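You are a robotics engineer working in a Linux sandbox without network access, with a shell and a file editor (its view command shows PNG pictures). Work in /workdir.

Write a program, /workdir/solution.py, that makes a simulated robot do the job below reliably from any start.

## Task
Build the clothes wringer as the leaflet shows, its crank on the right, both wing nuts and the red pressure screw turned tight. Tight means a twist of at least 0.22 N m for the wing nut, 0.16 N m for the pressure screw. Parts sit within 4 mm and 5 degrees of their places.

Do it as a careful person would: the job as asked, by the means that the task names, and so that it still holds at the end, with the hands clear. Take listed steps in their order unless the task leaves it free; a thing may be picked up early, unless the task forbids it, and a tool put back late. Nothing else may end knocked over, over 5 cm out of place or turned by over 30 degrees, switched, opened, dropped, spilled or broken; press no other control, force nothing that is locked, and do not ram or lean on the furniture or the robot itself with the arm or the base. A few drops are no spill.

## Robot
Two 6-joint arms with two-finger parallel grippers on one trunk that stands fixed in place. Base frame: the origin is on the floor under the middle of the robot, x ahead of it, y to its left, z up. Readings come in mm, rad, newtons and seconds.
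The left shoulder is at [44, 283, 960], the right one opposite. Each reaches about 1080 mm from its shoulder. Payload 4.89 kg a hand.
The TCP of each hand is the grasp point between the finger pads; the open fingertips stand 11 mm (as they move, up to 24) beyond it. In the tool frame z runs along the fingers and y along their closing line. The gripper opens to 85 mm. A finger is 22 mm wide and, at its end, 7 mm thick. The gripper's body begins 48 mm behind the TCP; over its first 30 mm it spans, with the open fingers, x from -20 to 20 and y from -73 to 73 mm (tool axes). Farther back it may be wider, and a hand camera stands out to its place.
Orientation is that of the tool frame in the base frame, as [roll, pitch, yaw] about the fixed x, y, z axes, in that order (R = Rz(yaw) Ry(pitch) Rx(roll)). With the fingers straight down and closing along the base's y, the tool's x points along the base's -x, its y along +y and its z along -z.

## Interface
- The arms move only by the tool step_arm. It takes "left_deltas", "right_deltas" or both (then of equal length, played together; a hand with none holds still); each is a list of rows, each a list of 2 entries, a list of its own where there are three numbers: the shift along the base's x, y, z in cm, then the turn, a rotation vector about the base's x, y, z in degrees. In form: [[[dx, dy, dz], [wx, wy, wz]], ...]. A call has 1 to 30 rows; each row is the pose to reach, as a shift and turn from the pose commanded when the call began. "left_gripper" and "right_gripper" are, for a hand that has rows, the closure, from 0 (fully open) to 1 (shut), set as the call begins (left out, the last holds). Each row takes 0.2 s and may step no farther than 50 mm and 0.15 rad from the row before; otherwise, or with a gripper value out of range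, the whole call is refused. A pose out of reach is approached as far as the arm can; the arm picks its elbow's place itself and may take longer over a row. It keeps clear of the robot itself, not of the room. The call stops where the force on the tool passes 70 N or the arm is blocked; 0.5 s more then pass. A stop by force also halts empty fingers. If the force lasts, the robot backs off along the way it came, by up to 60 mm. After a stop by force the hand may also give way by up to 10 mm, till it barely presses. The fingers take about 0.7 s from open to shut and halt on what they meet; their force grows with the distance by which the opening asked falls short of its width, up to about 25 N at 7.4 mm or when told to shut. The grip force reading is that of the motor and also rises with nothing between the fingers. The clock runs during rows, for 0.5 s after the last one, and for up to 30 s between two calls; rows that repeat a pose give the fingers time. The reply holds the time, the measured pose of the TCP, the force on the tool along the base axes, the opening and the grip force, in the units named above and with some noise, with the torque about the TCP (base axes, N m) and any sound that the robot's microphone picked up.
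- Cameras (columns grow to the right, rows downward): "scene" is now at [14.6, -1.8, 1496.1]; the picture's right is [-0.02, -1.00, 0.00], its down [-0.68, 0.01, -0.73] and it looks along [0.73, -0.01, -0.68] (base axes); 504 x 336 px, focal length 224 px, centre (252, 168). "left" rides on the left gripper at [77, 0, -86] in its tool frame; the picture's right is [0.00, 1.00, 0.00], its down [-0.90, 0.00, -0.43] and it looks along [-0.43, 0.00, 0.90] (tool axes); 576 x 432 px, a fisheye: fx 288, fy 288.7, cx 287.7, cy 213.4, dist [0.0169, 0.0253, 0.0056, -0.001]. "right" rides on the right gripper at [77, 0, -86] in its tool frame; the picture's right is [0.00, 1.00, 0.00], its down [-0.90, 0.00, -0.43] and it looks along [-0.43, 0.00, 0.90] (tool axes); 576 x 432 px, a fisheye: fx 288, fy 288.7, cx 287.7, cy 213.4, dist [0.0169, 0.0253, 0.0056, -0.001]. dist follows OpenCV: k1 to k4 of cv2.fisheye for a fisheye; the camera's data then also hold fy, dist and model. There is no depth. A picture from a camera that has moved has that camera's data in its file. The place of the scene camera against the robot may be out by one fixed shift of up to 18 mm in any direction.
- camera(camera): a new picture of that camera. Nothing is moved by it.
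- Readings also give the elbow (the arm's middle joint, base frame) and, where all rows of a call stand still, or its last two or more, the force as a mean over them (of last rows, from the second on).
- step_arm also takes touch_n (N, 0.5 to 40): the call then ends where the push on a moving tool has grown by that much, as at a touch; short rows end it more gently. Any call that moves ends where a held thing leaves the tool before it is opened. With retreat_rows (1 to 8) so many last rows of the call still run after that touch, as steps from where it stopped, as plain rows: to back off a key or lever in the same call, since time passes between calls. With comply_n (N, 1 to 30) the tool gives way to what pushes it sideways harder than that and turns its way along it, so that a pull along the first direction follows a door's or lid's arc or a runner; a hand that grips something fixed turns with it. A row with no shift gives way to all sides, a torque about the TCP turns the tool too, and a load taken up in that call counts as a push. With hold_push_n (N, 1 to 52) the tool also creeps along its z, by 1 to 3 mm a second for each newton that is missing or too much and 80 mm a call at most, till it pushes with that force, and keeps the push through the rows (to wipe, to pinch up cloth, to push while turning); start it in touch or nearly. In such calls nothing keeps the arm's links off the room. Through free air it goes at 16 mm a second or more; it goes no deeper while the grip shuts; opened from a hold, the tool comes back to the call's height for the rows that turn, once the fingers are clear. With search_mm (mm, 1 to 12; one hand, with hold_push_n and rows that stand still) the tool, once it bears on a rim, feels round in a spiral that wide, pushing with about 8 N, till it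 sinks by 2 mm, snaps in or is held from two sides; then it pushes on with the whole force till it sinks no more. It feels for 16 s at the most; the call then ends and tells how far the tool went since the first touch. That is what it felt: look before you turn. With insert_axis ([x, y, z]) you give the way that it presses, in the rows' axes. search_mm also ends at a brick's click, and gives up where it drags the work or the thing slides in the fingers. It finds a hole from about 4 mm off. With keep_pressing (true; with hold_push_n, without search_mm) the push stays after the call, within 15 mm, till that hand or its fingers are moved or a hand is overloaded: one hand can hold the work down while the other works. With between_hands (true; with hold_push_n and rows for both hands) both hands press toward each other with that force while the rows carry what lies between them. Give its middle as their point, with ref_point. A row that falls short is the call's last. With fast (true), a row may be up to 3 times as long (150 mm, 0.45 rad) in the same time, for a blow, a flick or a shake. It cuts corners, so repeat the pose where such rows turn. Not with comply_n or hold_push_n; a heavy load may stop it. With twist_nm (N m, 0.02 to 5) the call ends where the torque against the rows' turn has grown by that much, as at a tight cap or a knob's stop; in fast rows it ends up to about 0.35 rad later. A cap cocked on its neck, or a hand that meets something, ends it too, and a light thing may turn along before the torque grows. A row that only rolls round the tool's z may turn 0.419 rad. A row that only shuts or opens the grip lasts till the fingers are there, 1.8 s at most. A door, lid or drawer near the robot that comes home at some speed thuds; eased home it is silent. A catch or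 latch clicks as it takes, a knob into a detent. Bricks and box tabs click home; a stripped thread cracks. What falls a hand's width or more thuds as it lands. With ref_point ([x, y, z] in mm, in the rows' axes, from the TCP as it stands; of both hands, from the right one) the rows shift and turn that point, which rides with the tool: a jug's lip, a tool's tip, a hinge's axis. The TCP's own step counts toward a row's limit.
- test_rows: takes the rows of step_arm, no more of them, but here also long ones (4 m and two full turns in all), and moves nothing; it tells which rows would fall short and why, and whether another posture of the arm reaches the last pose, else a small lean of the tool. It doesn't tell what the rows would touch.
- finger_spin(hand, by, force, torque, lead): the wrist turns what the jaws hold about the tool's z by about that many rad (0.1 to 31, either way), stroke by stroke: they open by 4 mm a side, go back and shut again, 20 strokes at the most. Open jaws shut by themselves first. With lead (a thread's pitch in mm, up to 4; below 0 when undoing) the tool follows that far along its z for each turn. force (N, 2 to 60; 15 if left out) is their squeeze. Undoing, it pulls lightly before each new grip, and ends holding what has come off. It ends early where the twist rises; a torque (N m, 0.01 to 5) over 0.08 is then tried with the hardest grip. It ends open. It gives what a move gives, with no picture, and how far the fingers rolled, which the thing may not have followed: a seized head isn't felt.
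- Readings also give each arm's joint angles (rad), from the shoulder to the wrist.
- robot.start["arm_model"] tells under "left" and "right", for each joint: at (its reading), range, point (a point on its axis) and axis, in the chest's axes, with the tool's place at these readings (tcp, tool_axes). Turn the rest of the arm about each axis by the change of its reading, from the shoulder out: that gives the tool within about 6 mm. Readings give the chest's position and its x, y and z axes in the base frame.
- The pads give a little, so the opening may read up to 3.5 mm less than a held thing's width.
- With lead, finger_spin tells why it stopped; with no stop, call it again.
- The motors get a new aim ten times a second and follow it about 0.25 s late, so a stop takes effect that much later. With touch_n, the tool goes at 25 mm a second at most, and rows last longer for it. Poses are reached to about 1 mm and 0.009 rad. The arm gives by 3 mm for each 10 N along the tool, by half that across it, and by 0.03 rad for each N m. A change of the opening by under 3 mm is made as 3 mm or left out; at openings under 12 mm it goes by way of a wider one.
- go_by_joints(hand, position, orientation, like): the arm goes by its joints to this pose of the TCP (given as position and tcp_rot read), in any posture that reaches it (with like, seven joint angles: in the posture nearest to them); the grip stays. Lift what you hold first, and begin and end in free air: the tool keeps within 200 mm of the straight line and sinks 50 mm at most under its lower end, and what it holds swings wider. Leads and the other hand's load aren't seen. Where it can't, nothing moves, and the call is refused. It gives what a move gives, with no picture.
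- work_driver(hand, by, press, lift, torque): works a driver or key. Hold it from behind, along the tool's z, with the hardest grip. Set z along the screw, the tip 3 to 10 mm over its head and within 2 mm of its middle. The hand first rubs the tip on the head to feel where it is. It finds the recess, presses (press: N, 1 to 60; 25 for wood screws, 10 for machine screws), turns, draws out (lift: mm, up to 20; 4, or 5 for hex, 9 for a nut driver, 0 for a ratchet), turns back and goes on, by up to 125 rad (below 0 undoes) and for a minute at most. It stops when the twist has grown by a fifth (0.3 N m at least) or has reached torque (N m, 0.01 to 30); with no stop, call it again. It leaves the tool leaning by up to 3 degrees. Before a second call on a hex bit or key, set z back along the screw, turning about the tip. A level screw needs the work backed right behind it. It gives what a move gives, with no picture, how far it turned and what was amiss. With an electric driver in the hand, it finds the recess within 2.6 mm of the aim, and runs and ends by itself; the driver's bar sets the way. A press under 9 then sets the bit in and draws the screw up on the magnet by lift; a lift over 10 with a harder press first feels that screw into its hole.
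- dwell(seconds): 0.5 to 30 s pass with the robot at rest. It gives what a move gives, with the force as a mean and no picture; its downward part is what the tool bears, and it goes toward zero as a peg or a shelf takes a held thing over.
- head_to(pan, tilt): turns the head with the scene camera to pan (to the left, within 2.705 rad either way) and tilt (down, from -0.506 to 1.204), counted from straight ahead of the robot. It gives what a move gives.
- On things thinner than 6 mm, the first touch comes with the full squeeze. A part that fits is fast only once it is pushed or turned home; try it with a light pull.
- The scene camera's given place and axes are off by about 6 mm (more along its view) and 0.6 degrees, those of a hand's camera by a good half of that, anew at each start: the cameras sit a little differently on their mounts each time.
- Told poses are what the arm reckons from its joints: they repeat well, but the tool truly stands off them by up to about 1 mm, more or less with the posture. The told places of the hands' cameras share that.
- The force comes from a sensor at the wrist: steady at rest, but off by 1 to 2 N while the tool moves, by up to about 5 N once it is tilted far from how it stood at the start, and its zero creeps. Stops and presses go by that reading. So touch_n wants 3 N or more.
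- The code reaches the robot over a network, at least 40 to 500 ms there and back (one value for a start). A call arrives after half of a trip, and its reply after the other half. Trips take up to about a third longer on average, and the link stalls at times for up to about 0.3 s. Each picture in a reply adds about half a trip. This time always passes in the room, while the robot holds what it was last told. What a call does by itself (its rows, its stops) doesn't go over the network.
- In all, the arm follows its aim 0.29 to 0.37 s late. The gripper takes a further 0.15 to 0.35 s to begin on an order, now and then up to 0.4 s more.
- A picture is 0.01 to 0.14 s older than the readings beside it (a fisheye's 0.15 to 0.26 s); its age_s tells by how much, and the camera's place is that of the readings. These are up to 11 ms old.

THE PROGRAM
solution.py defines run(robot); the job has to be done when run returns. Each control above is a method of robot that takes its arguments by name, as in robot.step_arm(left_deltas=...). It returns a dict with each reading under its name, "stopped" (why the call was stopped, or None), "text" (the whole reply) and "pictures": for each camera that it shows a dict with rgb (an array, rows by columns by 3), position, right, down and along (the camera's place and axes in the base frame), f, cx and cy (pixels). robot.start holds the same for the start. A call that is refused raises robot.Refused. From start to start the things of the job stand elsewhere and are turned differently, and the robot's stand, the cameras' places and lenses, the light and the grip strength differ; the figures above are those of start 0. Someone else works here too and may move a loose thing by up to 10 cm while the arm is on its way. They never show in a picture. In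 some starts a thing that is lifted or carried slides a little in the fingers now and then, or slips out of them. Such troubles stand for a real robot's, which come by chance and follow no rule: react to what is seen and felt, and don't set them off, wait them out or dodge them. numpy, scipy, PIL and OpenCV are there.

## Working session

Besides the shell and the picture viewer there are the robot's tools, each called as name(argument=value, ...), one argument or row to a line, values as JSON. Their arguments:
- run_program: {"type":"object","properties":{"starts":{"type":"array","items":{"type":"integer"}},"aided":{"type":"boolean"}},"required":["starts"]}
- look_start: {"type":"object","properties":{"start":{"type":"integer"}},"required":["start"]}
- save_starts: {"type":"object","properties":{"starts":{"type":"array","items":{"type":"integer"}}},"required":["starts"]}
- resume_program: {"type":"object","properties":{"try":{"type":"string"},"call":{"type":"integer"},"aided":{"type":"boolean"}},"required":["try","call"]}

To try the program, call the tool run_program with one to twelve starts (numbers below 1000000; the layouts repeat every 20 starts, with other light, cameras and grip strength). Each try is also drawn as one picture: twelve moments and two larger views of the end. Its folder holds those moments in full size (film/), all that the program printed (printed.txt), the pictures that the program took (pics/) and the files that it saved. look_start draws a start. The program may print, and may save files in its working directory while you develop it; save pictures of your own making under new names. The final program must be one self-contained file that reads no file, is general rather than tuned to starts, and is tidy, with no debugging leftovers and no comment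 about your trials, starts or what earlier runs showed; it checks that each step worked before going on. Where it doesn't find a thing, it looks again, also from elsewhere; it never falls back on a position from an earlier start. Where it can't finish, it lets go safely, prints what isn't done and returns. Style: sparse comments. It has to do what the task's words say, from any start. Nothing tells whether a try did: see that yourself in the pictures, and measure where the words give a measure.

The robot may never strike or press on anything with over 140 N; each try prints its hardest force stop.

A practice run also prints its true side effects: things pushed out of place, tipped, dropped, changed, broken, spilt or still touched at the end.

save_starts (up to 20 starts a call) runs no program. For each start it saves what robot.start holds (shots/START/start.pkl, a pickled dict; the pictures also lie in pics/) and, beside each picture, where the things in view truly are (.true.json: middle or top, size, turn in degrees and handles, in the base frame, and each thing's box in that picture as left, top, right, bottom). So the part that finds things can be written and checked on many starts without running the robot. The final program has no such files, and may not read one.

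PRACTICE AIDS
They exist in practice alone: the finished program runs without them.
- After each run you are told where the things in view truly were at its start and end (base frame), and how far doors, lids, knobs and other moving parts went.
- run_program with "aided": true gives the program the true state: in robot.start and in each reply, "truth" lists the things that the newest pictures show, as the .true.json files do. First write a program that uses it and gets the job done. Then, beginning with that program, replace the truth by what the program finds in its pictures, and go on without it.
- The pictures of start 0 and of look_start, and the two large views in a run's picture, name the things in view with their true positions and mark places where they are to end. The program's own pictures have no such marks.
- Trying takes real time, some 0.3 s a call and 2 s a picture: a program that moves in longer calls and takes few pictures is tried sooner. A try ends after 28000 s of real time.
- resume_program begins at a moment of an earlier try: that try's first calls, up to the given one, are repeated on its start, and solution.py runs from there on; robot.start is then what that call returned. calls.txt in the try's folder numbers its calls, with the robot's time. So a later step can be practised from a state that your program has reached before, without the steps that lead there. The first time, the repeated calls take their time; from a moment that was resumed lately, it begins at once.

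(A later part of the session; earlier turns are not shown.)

```bash
cd /workdir && ls && wc -l src/*.py
```

```text
build.py
dev
final.py
kin.py
mk.sh
pics
runs
shots
solution.py
src
start0
tmp
tool.py
truth.py
up.py
   191 src/a_geom.py
   142 src/b_shapes.py
   206 src/c_vision.py
   158 src/d_kin.py
   131 src/e_kinds.py
   291 src/e_search.py
   214 src/f_cell.py
   265 src/g_plan.py
   416 src/h_hands.py
   263 src/i_threads.py
    16 src/j_run.py
  2293 total
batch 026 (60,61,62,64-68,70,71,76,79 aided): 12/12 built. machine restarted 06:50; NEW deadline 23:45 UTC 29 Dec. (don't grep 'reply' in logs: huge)
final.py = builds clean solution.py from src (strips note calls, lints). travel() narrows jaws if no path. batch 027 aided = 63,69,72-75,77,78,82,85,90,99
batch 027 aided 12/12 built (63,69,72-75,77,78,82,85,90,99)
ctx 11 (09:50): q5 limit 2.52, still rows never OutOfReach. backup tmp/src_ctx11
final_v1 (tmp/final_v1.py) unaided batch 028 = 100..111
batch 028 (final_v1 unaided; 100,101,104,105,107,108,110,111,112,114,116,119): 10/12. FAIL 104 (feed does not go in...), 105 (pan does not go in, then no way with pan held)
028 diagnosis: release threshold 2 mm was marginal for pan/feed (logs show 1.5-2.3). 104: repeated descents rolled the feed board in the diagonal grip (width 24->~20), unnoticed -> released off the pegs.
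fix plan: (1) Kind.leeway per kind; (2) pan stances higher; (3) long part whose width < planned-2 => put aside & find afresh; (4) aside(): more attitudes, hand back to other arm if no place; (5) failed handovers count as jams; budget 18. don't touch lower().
```

```bash
cd /workdir && cat src/h_hands.py
```

```text
# ---------------------------------------------------------------- finding, carrying and seating parts

# The spaces to look at, as ranges in the frame's axes for the left hand, with distance, lean and opening.
BOARD_LOOKS = [(((-200, 60), (170, 380), [0]), 320, 10, OPEN), (((-250, -80), (-40, 200), [0]), 280, 15, OPEN),
               (((-200, 66), (0, 330), (0, 100)), 360, 45, OPEN)]
FRAME_LOOKS = [(((-66, 66), (0, 128), (0, 200)), 300, 55, 50), (((-66, 66), (-60, 128), (0, 180)), 330, 25, 20)]
WIDE_LOOKS = [(((-250, 100), (330, 560), [0]), 320, 25, OPEN), (((-280, -66), (-100, 150), [0]), 240, 40, OPEN)]
SEARCH_ORDER = [(CRANK, ROLLER), (PAN,), (SPRING,), (BAR, FEED), (SCREW,), (BRASS,), (WOOD,), (NUT,)]


def misfit(kind, T, seat):
    """How far a part is from a seat, in mm and degrees."""
    offset = place(T, kind.painted.middle) - place(seat, kind.painted.middle)
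    if kind.thread:
        return np.linalg.norm(offset - np.clip(offset[2], -12, 0) * EZ), slope(T[:3, 2], seat[:3, 2])
    if kind.painted is RUBBER:
        return np.linalg.norm(offset), min(slope(T[:3, 0], (seat @ twin)[:3, 0]) for twin in kind.twins)
    return np.linalg.norm(offset), min(apart(T, seat @ twin)[1] for twin in kind.twins)


def sits(kind, T, seat):
    mm, degrees = misfit(kind, T, seat)
    return mm < 3.8 and degrees < 8


class Fitter(Cell):
    def holder(self):
        return next((arm for arm in self.arms if arm.load), None)

    def nearest(self, point):
        return self.arms[int(place(inv(self.board), point)[1] < 0)]

    def hiders(self, *without):
        return self.bodies(*without) + [(FIXTURES, self.board)]

    def move_frame(self, T):
        for part in self.parts:
            if part.seated:
                part.T = T @ inv(self.frame) @ part.T
        self.frame = T

    def sweep(self, looks):
        views = []
        for arm in self.arms:
            self.park(arm.other)
            own = []
            for ranges, distance, lean, width in [] if arm.load else looks:
                points = place(self.board, box(*ranges) * (1, arm.side, 1))
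                own += filter(None, [self.look(arm, points, distance, lean, own[-2:], width=width)])
            views += own
        return views

    def survey(self):
        for x, yaw in ((620, 30), (520, 0), (680, 50)):
            views = []
            for arm in self.arms:
                self.travel(arm, shift(x, arm.side * 230, 1090) @ rz(-arm.side * yaw) @ ry(-20) @ DOWN)
                views.append(self.view(arm))
            frame = find_frame(views)
            if frame.support > 0.35:
                break
        else:
            raise Setback("the frame is nowhere to be seen")
        self.frame = self.board = frame.T
        views += self.sweep(BOARD_LOOKS[:2] + FRAME_LOOKS[:1] + BOARD_LOOKS[2:] + FRAME_LOOKS[1:])
        frame, mounts = calibrate(self.frame, views)
        if frame.support < 0.35:
            raise Setback("the pictures of the frame do not agree")
        for arm in self.arms:
            arm.mount = arm.mount @ mounts[arm.name]
        self.frame, self.board = frame.T, frame.T @ shift(z=-1.2)
        self.parts = [Part(kind) for kind in LEAFLET for _ in kind.seats]
        self.take_stock(views)
        return True

    def take_stock(self, views, wanted=None, empty=()):
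        """Finds all loose parts. Of the wanted kind, the likeliest find is kept however doubtful it is."""
        loose = [part for part in self.parts if not part.seated and all(arm.load is not part for arm in self.arms)]
        for part in loose:
            part.T = None
        for kinds in SEARCH_ORDER:
            parts = [part for part in loose if part.kind in kinds]
            found = identify([part.kind for part in parts], views, self.board, self.bodies(), wanted, empty) if parts else []
            best = max((score for part, (score, _) in zip(parts, found) if part.kind is wanted), default=None)
            for part, (score, T) in zip(parts, found):
                part.T = T if score > 0.5 or score == best else None
            note("stock", kinds[0].name, [score for score, _ in found], [fmt(place(inv(self.board), T[:3, 3])) for _, T in found]) if min([1] + [score for score, _ in found]) < 0.7 or wanted in kinds else None

    def close_look(self, part):
        """Fixes the pose of a lying part from nearby; returns whether it is there."""
        kind, spot = part.kind, place(part.T, part.kind.painted.middle)
        arm = self.nearest(spot)
        self.park(arm.other)
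        points, others, self.close_ups = place(part.T, part.shape.points[::12]), self.hiders(part), []
        views, good = self.close_ups, 1.1 if kind.long else 0.9
        for k, lean in enumerate((20, 45, 55, 35)):
            views += filter(None, [self.look(arm, points, 250 if kind.long else 165, lean, views, others)])
            if k > 0 and views:
                found = polish(kind, part.T, views, self.board, others)
                found = better(found, examine(kind, spot, heading(part.T), views, self.board, others), 0.02)
                if found[0] < good:
                    found = better(found, examine(kind, spot, heading(part.T), views, self.board, others, True), 0.08)
                if found[0] < good and kind.long:
                    anywhere = identify([kind], views, self.board, self.bodies(part))[0]
                    found = better(found, anywhere, 0.15) if apart(anywhere[1], part.T)[0] < 130 else found
                pushed = slid(kind, found[1], views, self.board, others)
                found = found if pushed is None else polish(kind, pushed, views, self.board, others)
                score, T = found
                note("close", kind.name, score, apart(T, part.T), place(inv(self.board), T[:3, 3]), slope(T[:3, 2]))
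                if score > (good if k < 3 else 0.6):
                    part.T = shift(z=np.clip(sunken(kind, T, self.board), 0, 4)) @ T
                    return True
                if score < 0.4:
                    break
        return False

    def anchor(self, part):
        """The shape that holds a part's seat, its pose in the frame's axes, and all the other bodies."""
        for base in self.parts:
            if base.kind is part.kind.base:
                return base.shape, base.seat, self.bodies(part, base)
        return FRAME, np.eye(4), self.bodies(part)[1:]

    def landmark(self, part, points):
        """The part's anchor as a body to be fitted mainly by its edges near these points."""
        shape, at, _ = self.anchor(part)
        away = cdist(place(self.frame @ at, shape.points), points).min(1)
        return Body(shape, self.frame @ at, (1.5, 1.5, 1, 0.002, 0.002, 0.004), weights=0.02 + np.exp(-(away / 55) ** 2))

    def frame_seems_moved(self, part, views):
        shape, at, others = self.anchor(part)
        body = Body(shape, self.frame @ at, (3, 3, 1, 0.002, 0.002, 0.02))
        fit([body], [view.but(play=(0.7, 0.002)) for view in views], others + [(part.shape, part.T)], (4, 3, 2, 1.5))
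        mm, degrees = apart(body.T, body.prior)
        note("frame", body.support, body.count, difference(body.T, body.prior))
        return body.count > 100 and (body.support < 0.38 or mm > 2.5 or degrees > 0.8)

    def refind_frame(self):
        """Returns how far its posts have moved."""
        views = self.sweep(FRAME_LOOKS)
        frames = [Body(FRAME, T, (5, 5, 1, 0.002, 0.002, 0.03)) for T in (self.frame, find_frame(views).T)]
        for frame in frames:
            fit([frame], [view.but(play=(0.4, 0.001)) for view in views], self.bodies()[1:], (8, 5, 3, 2, 1.5))
        frame = max(frames, key=lambda body: body.support)
        note("frame anew", frame.support, difference(frame.T, self.frame))
        if frame.support < 0.35:
            raise Setback("the frame is nowhere to be seen")
        mm, degrees = apart(frame.T, self.frame)
        self.move_frame(frame.T)
        return mm + POST_Y * np.radians(degrees)

    def measure(self, arm, views, entry=None):
        """Finds how the part lies in the fingers. With the points of an entry,
        returns the frame's pose as this arm meets it there."""
        part = arm.load
        _, at, others = (None, np.eye(4), self.bodies(part)) if entry is None else self.anchor(part)
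        pad, cant = arm.T @ shift(z=fingertip(arm.width) - 8), 0.001 if part.kind.square else 0.03

        def fitted(T):
            bodies = [Body(part.shape, T, (2, 0.5, 2, cant, 0.08, cant), pad)]
            bodies += [] if entry is None else [self.landmark(part, entry)]
            fit(bodies, [view.but(play=(0.15, 0.0005) if view.name == arm.name else (1, 0.002)) for view in views],
                others, (4, 3, 2, 1.5))
            return bodies

        def merit(found):
            mm, degrees = apart(found[0].T @ inv(part.T) @ pad, pad)
            return found[0].support + match(part.kind, found[0].T, views, self.board, others)[0] - mm / 50 - degrees / 200

        bodies = fitted(part.T)
        if bodies[0].support < 0.75:
            across, tried = np.linspace(-10, 10, 11), []
            shifts = box(across, [0], across) @ pad[:3, :3].T
            for degrees in np.arange(-30, 31, 2.5 if part.kind.long else 6):
                T = pad @ ry(degrees) @ inv(pad) @ part.T
                scores = match(part.kind, T, views, self.board, others, shifts) - 0.012 * np.linalg.norm(shifts, axis=1)
                tried.append((scores.max() - abs(degrees) / 500, shift(*shifts[scores.argmax()]) @ T))
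            bodies = max([bodies] + [fitted(T) for _, T in sorted(tried, key=lambda t: -t[0])[:2]], key=merit)
        pushed = slid(part.kind, bodies[0].T, views, self.board, others)
        bodies = bodies if pushed is None else fitted(pushed)
        body, frame = bodies[0], bodies[-1]
        note("measure", body.support, body.count, difference(inv(arm.T) @ body.T, arm.grip),
             *([] if entry is None else [frame.support, frame.count, difference(frame.T, frame.prior)]), views=views, bodies=bodies)
        if body.support > 0.2:
            part.T, arm.grip = body.T, inv(arm.T) @ body.T
        return frame.T @ inv(at)

    def take(self, part, stop, rough=False):
        """Closes in on the part from the end of the stop's way back, and grips it."""
        arm, tool = stop.arm, part.T @ inv(stop.at) @ stop.tool
        arm.way_out = [shift(*offset) @ tool for offset in stop.back]
        part.misses.append(tool)
        self.line(arm, arm.way_out[0])
        if self.feel(arm, tool):
            if apart(arm.T, tool)[0] > 3:
                raise Setback("the fingers met something")
            self.line(arm, shift(z=1.5) @ arm.T)
        else:
            self.settle(arm, tool)
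        self.jaws(arm, 0)
        note("grip", arm.width, stop.grasp.width, arm.force)
        if arm.width < 1.5 or not (rough or -4 < arm.width - stop.grasp.width < 2.5):
            self.jaws(arm, stop.opening)
            raise Setback("the fingers missed the part")
        part.misses.pop()
        arm.load, arm.grip, arm.jams = part, inv(stop.grasp.T), 0

    def let_go(self, stop):
        arm = stop.arm
        arm.load, arm.way_out = None, [shift(*offset) @ arm.T for offset in stop.back]
        self.jaws(arm, stop.opening)
        self.withdraw(arm)

    def withdraw(self, arm):
        while arm.way_out:
            self.line(arm, arm.way_out.pop(0), 15)

    def pick(self, part, stop, rough=False):
        arm = stop.arm
        self.park(arm.other)
        self.travel(arm, shift(*stop.back[-1]) @ stop.tool, stop.opening)
        view, others = self.view(arm).but(play=(0.15, 0.0005)), self.hiders(part)
        alone = refine(part.kind, part.T, [view], others, (3, 2), SNUG)
        note("pregrasp", alone.support, alone.count, difference(alone.T, part.T), views=[view], bodies=[alone])
        if alone.support < 0.2 or slid(part.kind, alone.T, [view], self.board, others) is not None:
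            raise Setback("the part is no longer where it was")
        before, views = part.T, [view] + [earlier.but(play=(0.7, 0.0015)) for earlier in self.close_ups]
        part.T = refine(part.kind, part.T, views, others, (3, 2, 1.5)).T
        stop.at = part.T @ inv(before) @ stop.at if part.kind is not ROLLER else shift(*(part.T - before)[:3, 3]) @ stop.at
        part.T = stop.at
        self.take(part, stop, rough)
        arm.way_out = [shift(*offset) @ arm.T for offset in stop.way]
        self.withdraw(arm)
        self.measure(arm, [self.view(arm)])

    def hand_over(self, give, take):
        part = give.arm.load
        self.park(take.arm)
        self.travel(give.arm, give.tool)
        self.travel(take.arm, shift(*take.back[-1]) @ take.tool, take.opening)
        self.measure(give.arm, [self.view(give.arm), self.view(take.arm)])
        self.take(part, take)
        take.arm.way_out = []
        self.let_go(give)
        self.measure(take.arm, [self.view(take.arm), self.view(give.arm)])
        self.park(give.arm)

    def put_down(self, stop):
        arm = stop.arm
        self.park(arm.other)
        self.travel(arm, shift(*stop.way[-1]) @ stop.tool)
        arm.way_out = [arm.T]
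        self.feel(arm, shift(z=-2.5) @ stop.tool, 3)
        self.let_go(stop)

    def lower(self, arm, depth):
        """Feels the tool down by this depth, giving way to what pushes it aside."""
        start, zero, stalls = arm.T[:3, 3], arm.force, 0
        for leg in range(16):
            before, push = arm.T[2, 3], (arm.force - zero)[:2]
            left = depth - start[2] + before
            if left < 2.2 or stalls > 1 or np.linalg.norm((arm.T[:3, 3] - start)[:2]) > 3.5:
                return
            aside = shift(*push / GIVE * (np.linalg.norm(push) > 1)) @ arm.T
            poses = [shift(z=-drop) @ aside for drop in np.linspace(0, left if left < 45 else 35, 4)]
            self.follow(arm, poses + poses[-1:] * 2, touch_n=TOUCH + 2 * (leg > 0))
            stalls = stalls + 1 if before - arm.T[2, 3] < 0.4 else 0
            note("  leg", arm.T[:3, 3] - start + depth * EZ, arm.force - zero)

    def insert(self, stop, seat):
        """Lowers the held part into its seat, with the other hand's camera looking on."""
        arm, part, kind = stop.arm, stop.arm.load, stop.arm.load.kind
        frame, stance = self.frame, inv(self.frame) @ stop.at
        entry = place(frame @ shift(*kind.way[0]) @ stance, part.shape.points[::12])
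        swept = [arm.cloud([*strung(stop.tool, stop.way, 40), *strung(stop.tool, stop.back, 40)])]

        def slack():
            return pose(R=rotation(rotvec(stop.grasp.T @ arm.grip) * kind.axle))

        def tool_at(offset):
            return frame @ shift(*offset) @ stance @ slack() @ inv(arm.grip)

        def with_onlooker(views):
            hiders = self.bodies(part) + [(hand_shape(round(arm.width)), tool_at(kind.way[0]))]
            view = self.look(arm.other, entry, 260 if kind.long else 170, 65, views, hiders, swept)
            return views + [view or self.view(arm.other)]

        def approach():
            self.park(arm.other)
            self.travel(arm, tool_at(kind.way[-1]))
            return with_onlooker([self.view(arm)])

        def has_room():
            tool = stop.at @ slack() @ inv(arm.grip)
            return stop.room(arm.linkage.along(strung(tool, stop.way), 0.03), arm.width) > -1

        views = approach()
        frame = self.measure(arm, views, entry)
        if self.frame_seems_moved(part, views):
            if self.refind_frame() > 2:
                return
            frame = self.measure(arm, approach(), entry)
        if not has_room():
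            note("no room")
            return
        arm.way_out, arm.jams = [tool_at(kind.way[-1])], arm.jams + 1
        self.line(arm, tool_at(kind.way[-1]))
        if self.feel(arm, tool_at(kind.way[0])):
            raise Setback("the part met something over its seat")
        arm.way_out = [tool_at(offset) for offset in kind.way]
        for attempt, aside in enumerate([(0, 0), (0, 0), (1, 0), (-1, 0), (0, 1), (0, -1)]):
            views = [self.view(arm), self.view(arm.other)]
            frame = self.measure(arm, with_onlooker(views) if attempt < 2 else views, entry)
            if not has_room():
                note("no room")
                return
            self.settle(arm, tool_at(kind.way[0] + np.multiply((*aside, 0), 2.3 if kind.long else 1.3)))
            self.lower(arm, kind.way[0][2] + 1.5)
            height = (inv(frame) @ part.T - stance)[2, 3]
            note("descend", height)
            if height < (4 if kind is SCREW else 2):
                break
            self.line(arm, shift(z=kind.way[0][2] - height) @ arm.T, 15)
        else:
            raise Setback("the part does not go in")
        self.let_go(stop)
        looks_right = self.confirm(part, seat, [self.view(arm), self.view(arm.other)])
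        if (kind.spot is None or self.press(part, seat)) and looks_right:
            part.seat = seat

    def press(self, part, seat):
        """Presses a part home with shut fingers; returns whether they have met it at the height of its seat."""
        stop = Planner(self, part).poke(self.frame @ seat)
        if stop is None:
            return False
        self.park(stop.arm.other)
        self.travel(stop.arm, shift(*stop.way[-1]) @ stop.tool, 0)
        stop.arm.way_out = [stop.arm.T]
        self.feel(stop.arm, shift(z=-10) @ stop.tool, 2 * TOUCH)
        height = (stop.arm.T - stop.tool)[2, 3] + 2
        note("press", height, stop.arm.name, slope(stop.tool[:3, 2], -EZ), stop.arm.force)
        self.withdraw(stop.arm)
        return -3 < height < 4.5

    def confirm(self, part, seat, views):
        """Returns whether the pictures show the part in its seat."""
        kind, stance = part.kind, inv(self.frame) @ part.T
        guess = min((seat @ T for T, _ in kind.stances if kind.painted is not part.shape or kind is NUT or T[2, 3] == 0),
                    key=lambda T: apart(T, stance)[1] if kind is not CRANK else apart(T, seat)[1])
        body = Body(part.shape, self.frame @ guess, (3, 3, 3, 0.08, 0.08, 0.08))
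        mark, others = self.landmark(part, place(body.T, part.shape.points[::12])), self.anchor(part)[2]
        fit([body, mark], [view.but(play=(0.7, 0.002)) for view in views], others, (4, 3, 2, 1.5))
        part.T = mark.prior @ inv(mark.T) @ body.T
        note("confirm", body.support, body.count, misfit(kind, part.T, self.frame @ seat), difference(part.T, self.frame @ guess), views=views, bodies=[body, mark])
        return body.support > 0.25 and body.count > 15 and sits(kind, part.T, self.frame @ seat)

    def find(self, kind, seat):
        """A loose part of this kind, the handiest for the seat, with its pose fixed."""
        parts, empty = [part for part in self.parts if part.kind is kind and not part.seated], []
        for search in range(6):
            known = [part for part in parts if part.T is not None]
            if known:
                part = min(known, key=lambda p: np.linalg.norm(p.middle - place(self.frame, seat[:3, 3])))
                if self.close_look(part):
                    return part
                empty += [place(part.T, kind.painted.middle)] * (search > 0)
            if search == 2:
                part.T = self.frame @ seat
            else:
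                self.take_stock(self.sweep(BOARD_LOOKS + WIDE_LOOKS * (search > 0)), kind, empty)
        raise Setback(f"the {kind.name} is nowhere to be seen")

    def neighbour(self, part):
        """The nearest loose part that lies close to this one, with its pose fixed, or None."""
        spheres = carried(part.T, part.shape.spheres)
        gaps = {other: clearance(spheres, [(other.shape, other.T)], 30)[0] for other in self.parts
                if other is not part and other.T is not None and not other.seated}
        return next((other for other in sorted(gaps, key=gaps.get) if gaps[other] < 30 and self.close_look(other)), None)

    def step(self, kind, seat):
        """Brings a part one move nearer to the seat, or clears away one that keeps the fingers from it."""
        arm = self.holder()
        part = arm.load if arm else self.find(kind, seat)
        if not arm and sits(kind, part.T, self.frame @ seat):
            part.seat = seat
            return
        how, plan = Planner(self, part).plan(seat if part.kind is kind else None, bool(arm and arm.jams > 1))
        if plan is None and not arm:
            part = self.neighbour(part)
            how, plan = Planner(self, part).plan() if part else (how, plan)
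        note("plan", part and part.kind.name, how, plan and (plan.cost, plan.first.arm.name, slope(plan.first.tool[:3, 2], -EZ)))
        if plan is None:
            if arm:
                arm.jams = 0
            raise Setback(f"there is no way to take the {kind.name}")
        if not arm:
            self.pick(part, plan.first, how == "aside")
        if how == "aside" or (arm and how == "board"):
            self.put_down(plan.then)
        elif arm and how == "hand":
            self.hand_over(*plan.then)
        elif arm:
            self.insert(plan.then, seat)

    def recover(self):
        """Notices a part that has left the fingers, and takes the hands back from where a setback left them."""
        for arm in self.arms:
            if arm.load:
                with suppress(Slip):
                    self.jaws(arm, 0)
                if arm.width < 1.5:
                    note("lost", arm.load.kind.name, place(inv(self.frame), arm.load.middle))
                    arm.load.T, arm.load = None, None
            self.withdraw(arm)
```

```bash
cd /workdir && cat src/g_plan.py src/e_kinds.py
```

```text
# ---------------------------------------------------------------- choosing grasps

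Plan = namedtuple("Plan", "cost first then")
ROUGH_HAND = np.array([(0, 0, 5, 16), (0, 0, -50, 30), (0, 0, -105, 42), (0, 0, -170, 45),
                       (0, 0, -240, 50), (82, 0, -97, 22)])


def strung(T, offsets, step=14):
    """Poses from T along a run of offsets."""
    knots = np.vstack([np.zeros(3), offsets])
    points = [np.linspace(a, b, int(np.linalg.norm(b - a) / step) + 1, endpoint=False) for a, b in zip(knots, knots[1:])]
    return np.array([shift(*p) @ T for p in np.vstack(points + [knots[-1]])])


def cramped(room):
    return max(0, 5 - room) ** 2 / 8 if room > 0.9 else np.inf


class Stop:
    """An arm with a part in its fingers at the pose at. The part comes or goes by the offsets in way, the open hand
    by those in back. bound is what it costs at the least."""

    def __init__(self, arm, grasp, shape, at, way, obstacles, bound, q, taking):
        self.arm, self.grasp, self.shape, self.at, self.way, self.obstacles = arm, grasp, shape, at, way, obstacles
        self.bound, self.q, self.taking, self.opening, self.back = bound, q, taking, None, None
        self.own = [(shape, at)]

    @property
    def tool(self):
        return self.at @ self.grasp.T

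    def room(self, qs, width, more=()):
        if qs is None:
            return -np.inf
        return clearance(self.arm.linkage.spheres(qs, hand_spheres(round(width))), self.obstacles + list(more), 5).min()

    @cached_property
    def cost(self):
        width, along, best = self.grasp.width, self.arm.linkage.along, np.inf
        if self.room(self.q, width + 2) < 0.9:
            return best
        qs = along(strung(self.tool, self.way))
        loaded = self.room(qs, width)
        if loaded < 0.9:
            return best
        straight = -45 * self.tool[:3, 2]
        for back in ([self.way[-1][2] * EZ], [straight, straight + 30 * EZ]):
            out = along(strung(self.tool, back))
            for gap in (8, 5, 3) if out is not None else ():
                extra = (8 - gap) ** 2 / (16 if self.taking else 80)
                if extra < best:
                    room = min(loaded, self.room(out, width + 2 * gap), self.room(out, width + 2 * gap, self.own) + 1)
                    if extra + cramped(room) < best:
                        best, self.opening, self.back = extra + cramped(room), width + 2 * gap, back
        return self.bound + best + strain(qs).max() - strain(self.q)


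def cheapest(stops, limit=np.inf):
    best = None
    for stop in stops:
        if stop.bound >= limit:
            break
        if stop.cost < limit:
            best, limit = stop, stop.cost
    return best


class Planner:
    """Finds how a part gets to its seat: in one go, from hand to hand, or by way of the board."""

    def __init__(self, cell, part):
        self.cell, self.part, self.kind, self.obstacles = cell, part, part.kind, cell.obstacles(part)
        self.holder = next((arm for arm in cell.arms if arm.load is part), None)
        self.grasps = {arm: list(part.kind.grasps) for arm in cell.arms}
        self.ends, self.wedged = {}, None
        if self.holder:
            held = Grasp(inv(self.holder.grip), self.holder.width, 0)
            if clearance(carried(held.T, hand_spheres(round(held.width) + 10)), [(part.shape, np.eye(4))])[0] < 0:
                self.wedged = held
            stop = Stop(self.holder, held, part.shape, part.T, None, [], 0, self.holder.q, True)
            self.grasps[self.holder].append(held)
            stop.cost, self.starts = 0, {(self.holder, id(held)): [stop]}
        else:
            rolls = range(0, 360, 15) if self.kind is ROLLER else [0]
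            self.starts = self.stops([(part.T @ rx(roll), 0) for roll in rolls], self.lift(), True)

    def lift(self):
        x, y, z = place(inv(self.cell.frame), self.part.middle)
        return rises(max(55, 240 - z) if abs(x) < 40 and abs(y) < 140 else 55)

    def stops(self, poses, way, taking):
        """The stops within reach for the part at these poses, by arm and grasp, the cheapest first."""
        stops = {}
        for arm, grasps in self.grasps.items():
            tools = np.array([T for T, _ in poses])[:, None] @ np.array([grasp.T for grasp in grasps])
            qs = arm.linkage.joints(tools)
            bounds = np.array([[cost] for _, cost in poses]) + strain(qs) + self.cell.whims(len(grasps)) / 2
            bounds[(tools[..., 2, 2] > 0.3) | ~arm.linkage.reaches(shift(*way[-1]) @ tools)] = np.nan
            for miss in self.part.misses:
                near = np.linalg.norm(tools[..., :3, 3] - miss[:3, 3], axis=-1) < 15
                alike = (tools[..., :3, 2] @ miss[:3, 2] > 0.97) & (np.abs(tools[..., :3, 1] @ miss[:3, 1]) > 0.9)
                bounds += 1.5 * (near & alike)
            obstacles = self.obstacles + [arm.other.parked]
            for i, k in zip(*np.unravel_index(np.argsort(bounds, None)[:np.isfinite(bounds).sum()], bounds.shape)):
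                stop = Stop(arm, grasps[k], self.kind.shape, poses[i][0], way, obstacles, bounds[i, k], qs[i, k], taking)
                if grasps[k] is self.wedged:
                    stop.own, stop.bound = [], stop.bound + 3
                stops.setdefault((arm, id(grasps[k])), []).append(stop)
        return stops

    @staticmethod
    def direct(starts, ends, limit=9.0):
        bound = lambda key: starts[key][0].grasp.cost + starts[key][0].bound + ends[key][0].bound
        best = None
        for key in sorted(starts.keys() & ends.keys(), key=bound):
            own = starts[key][0].grasp.cost
            if bound(key) >= limit:
                break
            first = cheapest(starts[key], limit - own - ends[key][0].bound)
            then = first and cheapest(ends[key], limit - own - first.cost)
            if then:
                cost = own + first.cost + then.cost + 0.15 * np.abs(first.q - then.q).max()
                if cost < limit:
                    best, limit = Plan(cost, first, then), cost - 0.2
        return best

    def by_handover(self, limit):
        """The plan's second entry is the pair of stops in the air."""
        best, tries = None, 0
        for giver in self.cell.arms:
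            groups = [[stops for (arm, _), stops in table.items() if arm is who]
                      for table, who in ((self.starts, giver), (self.ends, giver.other))]
            groups = [sorted(group, key=lambda stops: stops[0].grasp.cost + stops[0].bound)[:700] for group in groups]
            if not all(groups):
                continue
            a, b = (carried([stops[0].grasp.T for stops in group], ROUGH_HAND) for group in groups)
            gaps = reduce(np.minimum, (cdist(a[:, i, :3], b[:, j, :3]) - a[0, i, 3] - b[0, j, 3]
                                       for i, j in np.ndindex(6, 6)))
            bounds = np.add.outer(*([stops[0].grasp.cost + stops[0].bound for stops in group] for group in groups))
            bounds += np.where(gaps > 8, np.maximum(30 - gaps, 0) / 20, np.inf)
            chosen = lru_cache(None)(lambda side, k: cheapest(groups[side][k], 6))
            for i, j in zip(*np.unravel_index(np.argsort(bounds, None), bounds.shape)):
                if bounds[i, j] >= limit or tries > 400:
                    break
                first, last = chosen(0, i), chosen(0, i) and chosen(1, j)
                if last:
                    cost = bounds[i, j] + first.cost - groups[0][i][0].bound + last.cost - groups[1][j][0].bound
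                    tries += cost < limit
                    meeting = cost < limit and self.meeting(first, last, limit - cost)
                    if meeting:
                        best, limit = Plan(cost + meeting[0], first, meeting[1:]), cost + meeting[0] - 0.5
        return best

    @cached_property
    def air(self):
        return np.array([self.cell.board @ shift(x, y, z) @ rz(yaw) @ rx(roll) @ shift(*-self.kind.painted.middle)
                         for x, y, z in box([-160], (-90, 0, 90), (110, 170, 250))
                         for yaw in range(0, 360, 30) for roll in range(0, 360, 30)])

    def meeting(self, first, last, limit):
        """Where in the air the part can pass from the first stop's grasp to the last one's."""
        pair = first, last
        qs = [stop.arm.linkage.joints(self.air @ stop.grasp.T, -0.1) for stop in pair]
        costs = (sum(strain(q) + 0.1 * np.abs(q - stop.q).max(1) for q, stop in zip(qs, pair))
                 + (self.air[:, 2, 3] - self.air[:, 2, 3].min()) / 200 + self.cell.whims(len(self.air)))
        for k in np.argsort(costs)[:12]:
            if not costs[k] < limit:
                break
            at, stops, sweeps = self.air[k], [], []
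            for stop, q in zip(pair, qs):
                stops.append(Stop(stop.arm, stop.grasp, stop.shape, at, None, [], 0, q[k], True))
                stops[-1].opening, stops[-1].back = stop.grasp.width + 16, [-60 * stops[-1].tool[:3, 2]]
                out = stop.arm.linkage.along(strung(stops[-1].tool, stops[-1].back, 35))
                if out is not None:
                    sweeps.append(stop.arm.linkage.spheres(out, hand_spheres(round(stops[-1].opening))))
            solid = self.obstacles + [(LAYER, self.cell.board)]
            if (len(sweeps) == 2 and clearance(carried(at, first.shape.spheres), solid, 20)[0] >= 20
                    and all(clearance(sweep, solid).min() >= 15 and clearance(sweep, [(first.shape, at)], 2).min() > 1.5
                            and clearance(sweep, [(Cloud(other[0]), np.eye(4))], 7).min() >= 7
                            for sweep, other in zip(sweeps, sweeps[::-1]))):
                return costs[k], *stops
        return None

    def clearings(self, rests):
        """Poses on free places of the board for these attitudes and all headings, the handiest places first."""
        board, step = self.cell.board, 6
        xs, ys = np.arange(-240, 121, step), np.arange(-402, 403, step)
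        grid = box(xs, ys, [5])
        spots, solid = place(board, grid), [(FIXTURES, board)] + self.cell.bodies(self.part)
        inland = np.min([grid[:, 0] - BOARD_FRONT, 105 - grid[:, 0], 390 - np.abs(grid[:, 1])], 0)
        room = np.minimum(clearance(np.c_[spots, np.zeros(len(spots))][:, None], solid, 45), 10 + 2 * inland)
        for rest, rank, yaw in itertools.product(rests, range(3), range(0, 360, 30)):
            R = rz(heading(board) + yaw) @ pose(R=rest[:3, :3])
            outline = place(rz(yaw) @ pose(R=rest[:3, :3]), self.kind.shape.points - self.kind.painted.middle)
            cells = np.round(outline[:, :2] / step).astype(int)
            reach = np.abs(cells).max()
            kernel = np.zeros((2 * reach + 1,) * 2, np.uint8)
            kernel[tuple((cells + reach).T)] = 1
            free = cv2.erode(np.float32(room).reshape(len(xs), -1), kernel).ravel()
            costs = np.where(free > 10, -free / 12 + np.abs(spots[:, 1]) / 200 + spots[:, 0] / 150, np.inf)
            for _ in range(rank):
                costs[np.linalg.norm(spots - spots[costs.argmin()], axis=1) < 70] = np.inf
            if costs.min() < np.inf:
                yield resting(self.kind, R, spots[costs.argmin()], board)

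    def by_board(self, limit, drop=0):
        """The plan's second entry is the stop that puts the part down."""
        best, count = None, 0
        rests = sorted(self.kind.rests[:self.kind.steady], key=lambda rest: slope(rest[2, :3]))
        rests = [rest @ twin for rest in rests for twin in (self.kind.twins if slope(rest[2, :3]) > 1 else UPRIGHT)]
        for at in self.clearings(rests):
            stops = self.stops([(at, 0)], rises(55), True)
            drops = self.stops([(at, 0), (shift(z=drop) @ at, 1)], rises(55), False) if drop else stops
            first = self.direct(self.starts, drops, limit)
            onward = first and self.direct(stops, self.ends, limit - first.cost)
            cost = first.cost + (onward.cost if onward else 9 + slope(at[:3, 2]) / 45) if first else np.inf
            if cost < limit:
                best, limit = Plan(cost, first.first, first.then), cost - 0.3
            count += best is not None
            if count > 14 and limit < 9:
                break
        return best

    def aside(self):
        """Only takes the part to a free place, if need be with a rough grasp and in the attitude that it has."""
        best = None
        if self.holder:
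            self.grasps = {self.holder: self.grasps[self.holder][-1:]}
        else:
            self.grasps = dict.fromkeys(self.cell.arms, self.kind.grasps + list(snatches(self.kind.shape, self.part.T)))
            self.starts = self.stops([(self.part.T, 0)], self.lift(), True)
            best = self.by_board(16, 3)
            if best:
                return best
        for at in self.clearings([rz(-heading(self.part.T)) @ self.part.T]):
            stops = self.stops([(shift(z=z) @ at, z / 8) for z in (0, 4, 9, 18)], rises(55), False)
            best = self.direct(self.starts, stops, best.cost - 0.3 if best else 16) or best
        return best

    def poke(self, at):
        """The stop at which shut fingers stand 2 mm over the spot where the part is pressed home."""
        self.grasps = dict.fromkeys(self.cell.arms, [
            Grasp(shift(*self.kind.spot) @ shift(z=2) @ rz(yaw) @ tiptoe(lean, 0) @ rz(flip), 0, 0)
            for yaw in range(0, 360, 15) for lean in (15, 30, 45) for flip in (0, 180)])
        stops = [stops[0] for stops in self.stops([(at, 0)], rises(35), False).values()]
        return cheapest(sorted(stops, key=lambda stop: stop.bound))

    def plan(self, seat=None, regrip=False):
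        """Returns the name of the best way to the seat, or else to a free place, and its plan."""
        if seat is None:
            return "aside", self.aside()
        stances = [(self.cell.frame @ seat @ T, cost) for T, cost in self.kind.stances]
        self.ends = self.stops(stances, self.kind.way @ self.cell.frame[:3, :3].T, False)
        how, best = "seat", None if regrip else self.direct(self.starts, self.ends)
        ways = [("hand", self.by_handover)] * self.kind.long + [("board", self.by_board)]
        for name, way in ways:
            limit = best.cost - 3 if best else 16
            better = limit > 2 and way(limit)
            if better:
                how, best = name, better
            if best:
                return how, best
        return "aside", self.aside()


# ---------------------------------------------------------------- the kinds of parts

Grasp = namedtuple("Grasp", "T width cost")
Thread = namedtuple("Thread", "core span level pitch tight travel lead")
UPRIGHT = [np.eye(4)]
EITHER_WAY = [np.eye(4), rz(180)]
ANY_SIDE = [np.eye(4), rx(180), rx(90), ry(90)]
RUBBER = Shape([rod(0, [(-78, 19), (78, 19)])], 50)
HANDLE = Shape([box((-25, 25), (-6, 6), (39.5, 51.5)), rod(2, [(35, 9), (53, 9)])], 50)


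class Kind:
    """rests: the attitudes in which it lies; steady: in how many of them it may be put down.
    twins: poses in its own axes that leave it looking the same.
    holds: the ways to pinch it. stances: the poses about its seat in which it may be let go, with their costs.
    way: the offsets from the seat by which it comes in, the nearest first. base: the part that holds its seat.
    painted: the piece that has the colour. trim: other pieces, with their colours.
    square: whether the pads square it up. spot: where it is pressed home."""

    def __init__(self, name, shape, colour, rests=UPRIGHT, seats=(), twins=EITHER_WAY, painted=None, holds=(),
                 stances=((np.eye(4), 0),), way=(), thread=None, base=None, trim=(), steady=1, square=False, spot=None):
        self.name, self.shape, self.colour, self.rests, self.seats, self.twins = name, shape, colour, rests, seats, twins
        self.painted, self.holds, self.way, self.thread = painted or shape, holds, np.array(way, float), thread
        self.stances = [(T @ twin, cost) for T, cost in stances for twin in twins]
        self.long, self.base, self.trim, self.steady = bool(shape.half.max() > 50), base, trim, steady
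        self.axle, self.square, self.spot = EX * (painted is RUBBER) + EZ * bool(thread), square, spot

    @cached_property
    def grasps(self):
        grasps = []
        for hold in self.holds:
            some = list(pinches(*hold))
            hands = carried([grasp.T for grasp in some], hand_spheres(round(some[0].width) + 5))
            grasps += itertools.compress(some, clearance(hands, [(self.shape, np.eye(4))], 2) > 1.2)
        return grasps


def pinches(closing, width, spots, depths, asides=(0,), cost=0.0):
    """Grasps from all round the closing axis. spots: x, y, z and cost; depths: how far the fingertips pass them."""
    z = unit(np.cross(closing, EY if closing[0] else EX))
    for lean, flip in itertools.product(range(0, 360, 15), (0, 180)):
        R = turn(closing, lean) @ pose(R=np.c_[np.cross(closing, z), closing, z]) @ rz(flip)
        for spot, depth, aside in itertools.product(spots, depths, asides):
            weakness = (max(depths) - depth) / 8 + abs(aside) / 12 + 0.5 * abs(np.sin(np.radians(2 * lean)))
            yield Grasp(shift(*spot[:3]) @ R @ shift(aside, 0, depth - fingertip(width)), width, cost + spot[3] + weakness)


def tiptoe(lean, width):
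    """The pose of a hand that leans by so many degrees and touches the origin with the lower corners of its fingers."""
    return shift(z=6) @ ry(-lean) @ DOWN @ shift(-5, 0, 6 - fingertip(width))


def snatches(shape, T):
    """Rough grasps from above, on whatever of a lying part comes between the pads."""
    points = place(T, shape.points)
    for yaw, lean, aside, height in itertools.product(range(0, 360, 15), (0, -25, 25), range(-16, 17, 4), (1.5, 4, 7, 11)):
        middle = place(shift(*points.mean(0)) @ rz(yaw), (aside, 0, 0))
        tips = shift(*middle[:2], points[:, 2].min() + height + abs(lean) / 10) @ rz(yaw) @ ry(lean) @ DOWN
        between = place(inv(tips), points)
        between = between[(np.abs(between[:, 0]) < 10.5) & (between[:, 2] < -1)]
        if len(between) < 20:
            continue
        low, high = between[:, 1].min(), between[:, 1].max()
        a, b = (between[np.abs(between[:, 1] - y) < 0.8][:, ::2] for y in (low, high))
        skew = np.linalg.norm(np.max([a.min(0) - b.max(0), b.min(0) - a.max(0), [0, 0]], 0)) / (high - low + 0.1)
        bite = min(np.minimum(11 - np.abs(side[:, 0]), -side[:, 1]).max() for side in (a, b))
        if 3 < high - low < 62 and skew < 0.25 and bite > 1.5:
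            tool = tips @ shift(0, (low + high) / 2, -fingertip(high - low))
            yield Grasp(inv(T) @ tool, high - low, 8 * skew + 6 / bite + abs(lean) / 50)


def spread_along(y, z, reach, balance=0):
    return [(x, y, z, abs(x - balance) / 30) for x in np.linspace(-reach, reach, 7)]


def rocked(half_width, rolls, rises):
    return [(shift(z=rise + half_width * abs(np.sin(np.radians(roll)))) @ rx(roll), (roll / 12) ** 2 + rise / 4)
            for roll in rolls for rise in rises]


def bearing_holds(z):
    spot, depths, asides = [(0, 0, z, 0)], (-5, -2, 1, 4, 8), (-7, 0, 7)
    return [(EX, 25.2, spot, depths, asides), (EY, 25.7, spot, depths[2:], asides, 1),
            (EZ, 2 * z, spot, depths[2:], asides, 1)]


def rises(*heights):
    return np.outer(heights, EZ)


ANY_YAW = [(rz(yaw), 0) for yaw in range(0, 180, 15)]
STAND = Kind("frame", FRAME, None)
PAN = Kind("drip pan", pan_shape(), "slate", [np.eye(4), rx(180)], [shift(z=20) @ rz(90)],
           holds=[(EY, 57.5, spread_along(0, 14.5, 66), (4.5, 6.5, 9))], stances=rocked(26.5, (0, -8, 8, -15, 15), (0, 3)),
           way=[(0, 0, 14), (-90, 0, 105)])
WOOD = Kind("wooden bearing", bearing_shape(0, 11.8, 17.9, 22, 5.45, 9.9), "walnut", ANY_SIDE,
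            [shift(0, s * POST_Y, SLOT_FLOOR) @ rz(90) for s in (1, -1)], holds=bearing_holds(11), way=rises(113, 155),
            steady=4, square=True)
CRANK = Kind("crank roller", roller_shape(True), "white", [rx(-90), rx(90)], [shift(z=86) @ rz(-90)], UPRIGHT, RUBBER,
             [(rx(roll)[:3, 1], 38, spread_along(0, 0, 60, 25)[1:], (5, 12)) for roll in range(0, 180, 20)],
             [(rx(roll), (roll / 40) ** 2) for roll in range(-90, 91, 10)], rises(101, 160),
             trim=[(Shape([CRANK_ARM], 50), "red")])
ROLLER = Kind("plain roller", roller_shape(False), "white", seats=[shift(z=124) @ rz(90)], painted=RUBBER,
              holds=[(EY, 38, spread_along(0, 0, 60), (5, 12))], stances=[(rx(roll), 0) for roll in range(0, 360, 15)],
              way=rises(63, 122))
BRASS = Kind("brass bearing", bearing_shape(28, 10.2, 3.9, 0, 6, 9.4), "brass", ANY_SIDE,
             [shift(0, s * POST_Y, 118) @ rz(90) for s in (1, -1)], holds=bearing_holds(14), way=rises(65, 107),
             steady=4, square=True)
SPRING = Kind("leaf spring", spring_shape(), "navy", [np.eye(4), rx(90), rx(180)], [shift(z=146) @ rz(90)],
              holds=[(EY, 14.8, [(0, 0, 19.7, 0)], (5, 10)), (EZ, 7.5, [(0, 0, 19.7, 0)], (4, 9)),
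                     (EY, 13.4, [(s * x, 0, z, x / 25) for x, z in ((30, 18), (48, 15), (66, 10)) for s in (1, -1)], (4, 8))],
              stances=rocked(12, (0, -10, 10, -20, 20), (0,)), way=rises(37, 98))
BAR = Kind("top bar", bar_shape(), "pale", [np.eye(4), rx(90), rx(180)], [shift(z=POST_TOP) @ rz(90)],
           holds=[(EY, 48, spread_along(0, 10, 84), (3, 7, 11)), (EZ, 20, spread_along(0, 10, 75), (-12, -8, -2))],
           way=rises(38, 72))
NUT = Kind("wing nut", nut_shape(), "steel", [rx(115), np.eye(4), rx(160), rx(90), ry(17) @ rx(90), ry(-17) @ rx(90)],
           [shift(-s * STUD_X, s * POST_Y, STUD_TOP - 6) for s in (1, -1)],
           holds=[(EX, 38, [(0, 0, 13, 0)], (2.5, 3.3, 4.2, 7), (-7.5, -6, 0, 6, 7.5), 1),
                  (EY, 4, [(0, 0, 16, 0)], (3, 5, 14), (-6, 0, 6)), (EZ, 8.9, [(0, 0, 4.15, 0)], (-3.6,), (-4, 0, 4), 0.5)],
           stances=ANY_YAW, way=rises(10, 35), thread=Thread(15, 38, -4, 1.0, 0.22, 5.5, 25), steady=3)
SCREW = Kind("pressure screw", screw_shape(), "red", [rx(90), np.eye(4)], [shift(z=POST_TOP + 3)], painted=HANDLE,
             holds=[(EX, 50, [(0, 0, 45.5, 0)], (3, 5, 8), (-6, 0, 6), 1), (EY, 18, [(0, 0, 45, 0)], (5, 9))],
             stances=ANY_YAW, way=rises(21, 48), thread=Thread(18, 50, 27, 1.5, 0.16, 7.5, 13), base=BAR)
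FEED = Kind("feed board", feed_shape(), "pale", [np.eye(4), rx(90), rx(-165)], [shift(-46.3, 0, 94) @ rz(-90)], UPRIGHT,
            holds=[(EY, 45.4, spread_along(-0.3, 4.4, 84), (2.5, 5, 8)),
                   (EY, 10.5, spread_along(-17.7, 15, 93), (2, 4.5), (0,), 0.5),
                   (unit((0, 10.5, 20.4)), 23, spread_along(-17.7, 10.2, 75), (5, 9), (0,), 0.5)],
            way=[(0, 0, 22), (-40, 0, 40)], spot=(0, 4.3, 8.7))
LEAFLET = [PAN, WOOD, CRANK, ROLLER, BRASS, SPRING, BAR, NUT, SCREW, FEED]
```

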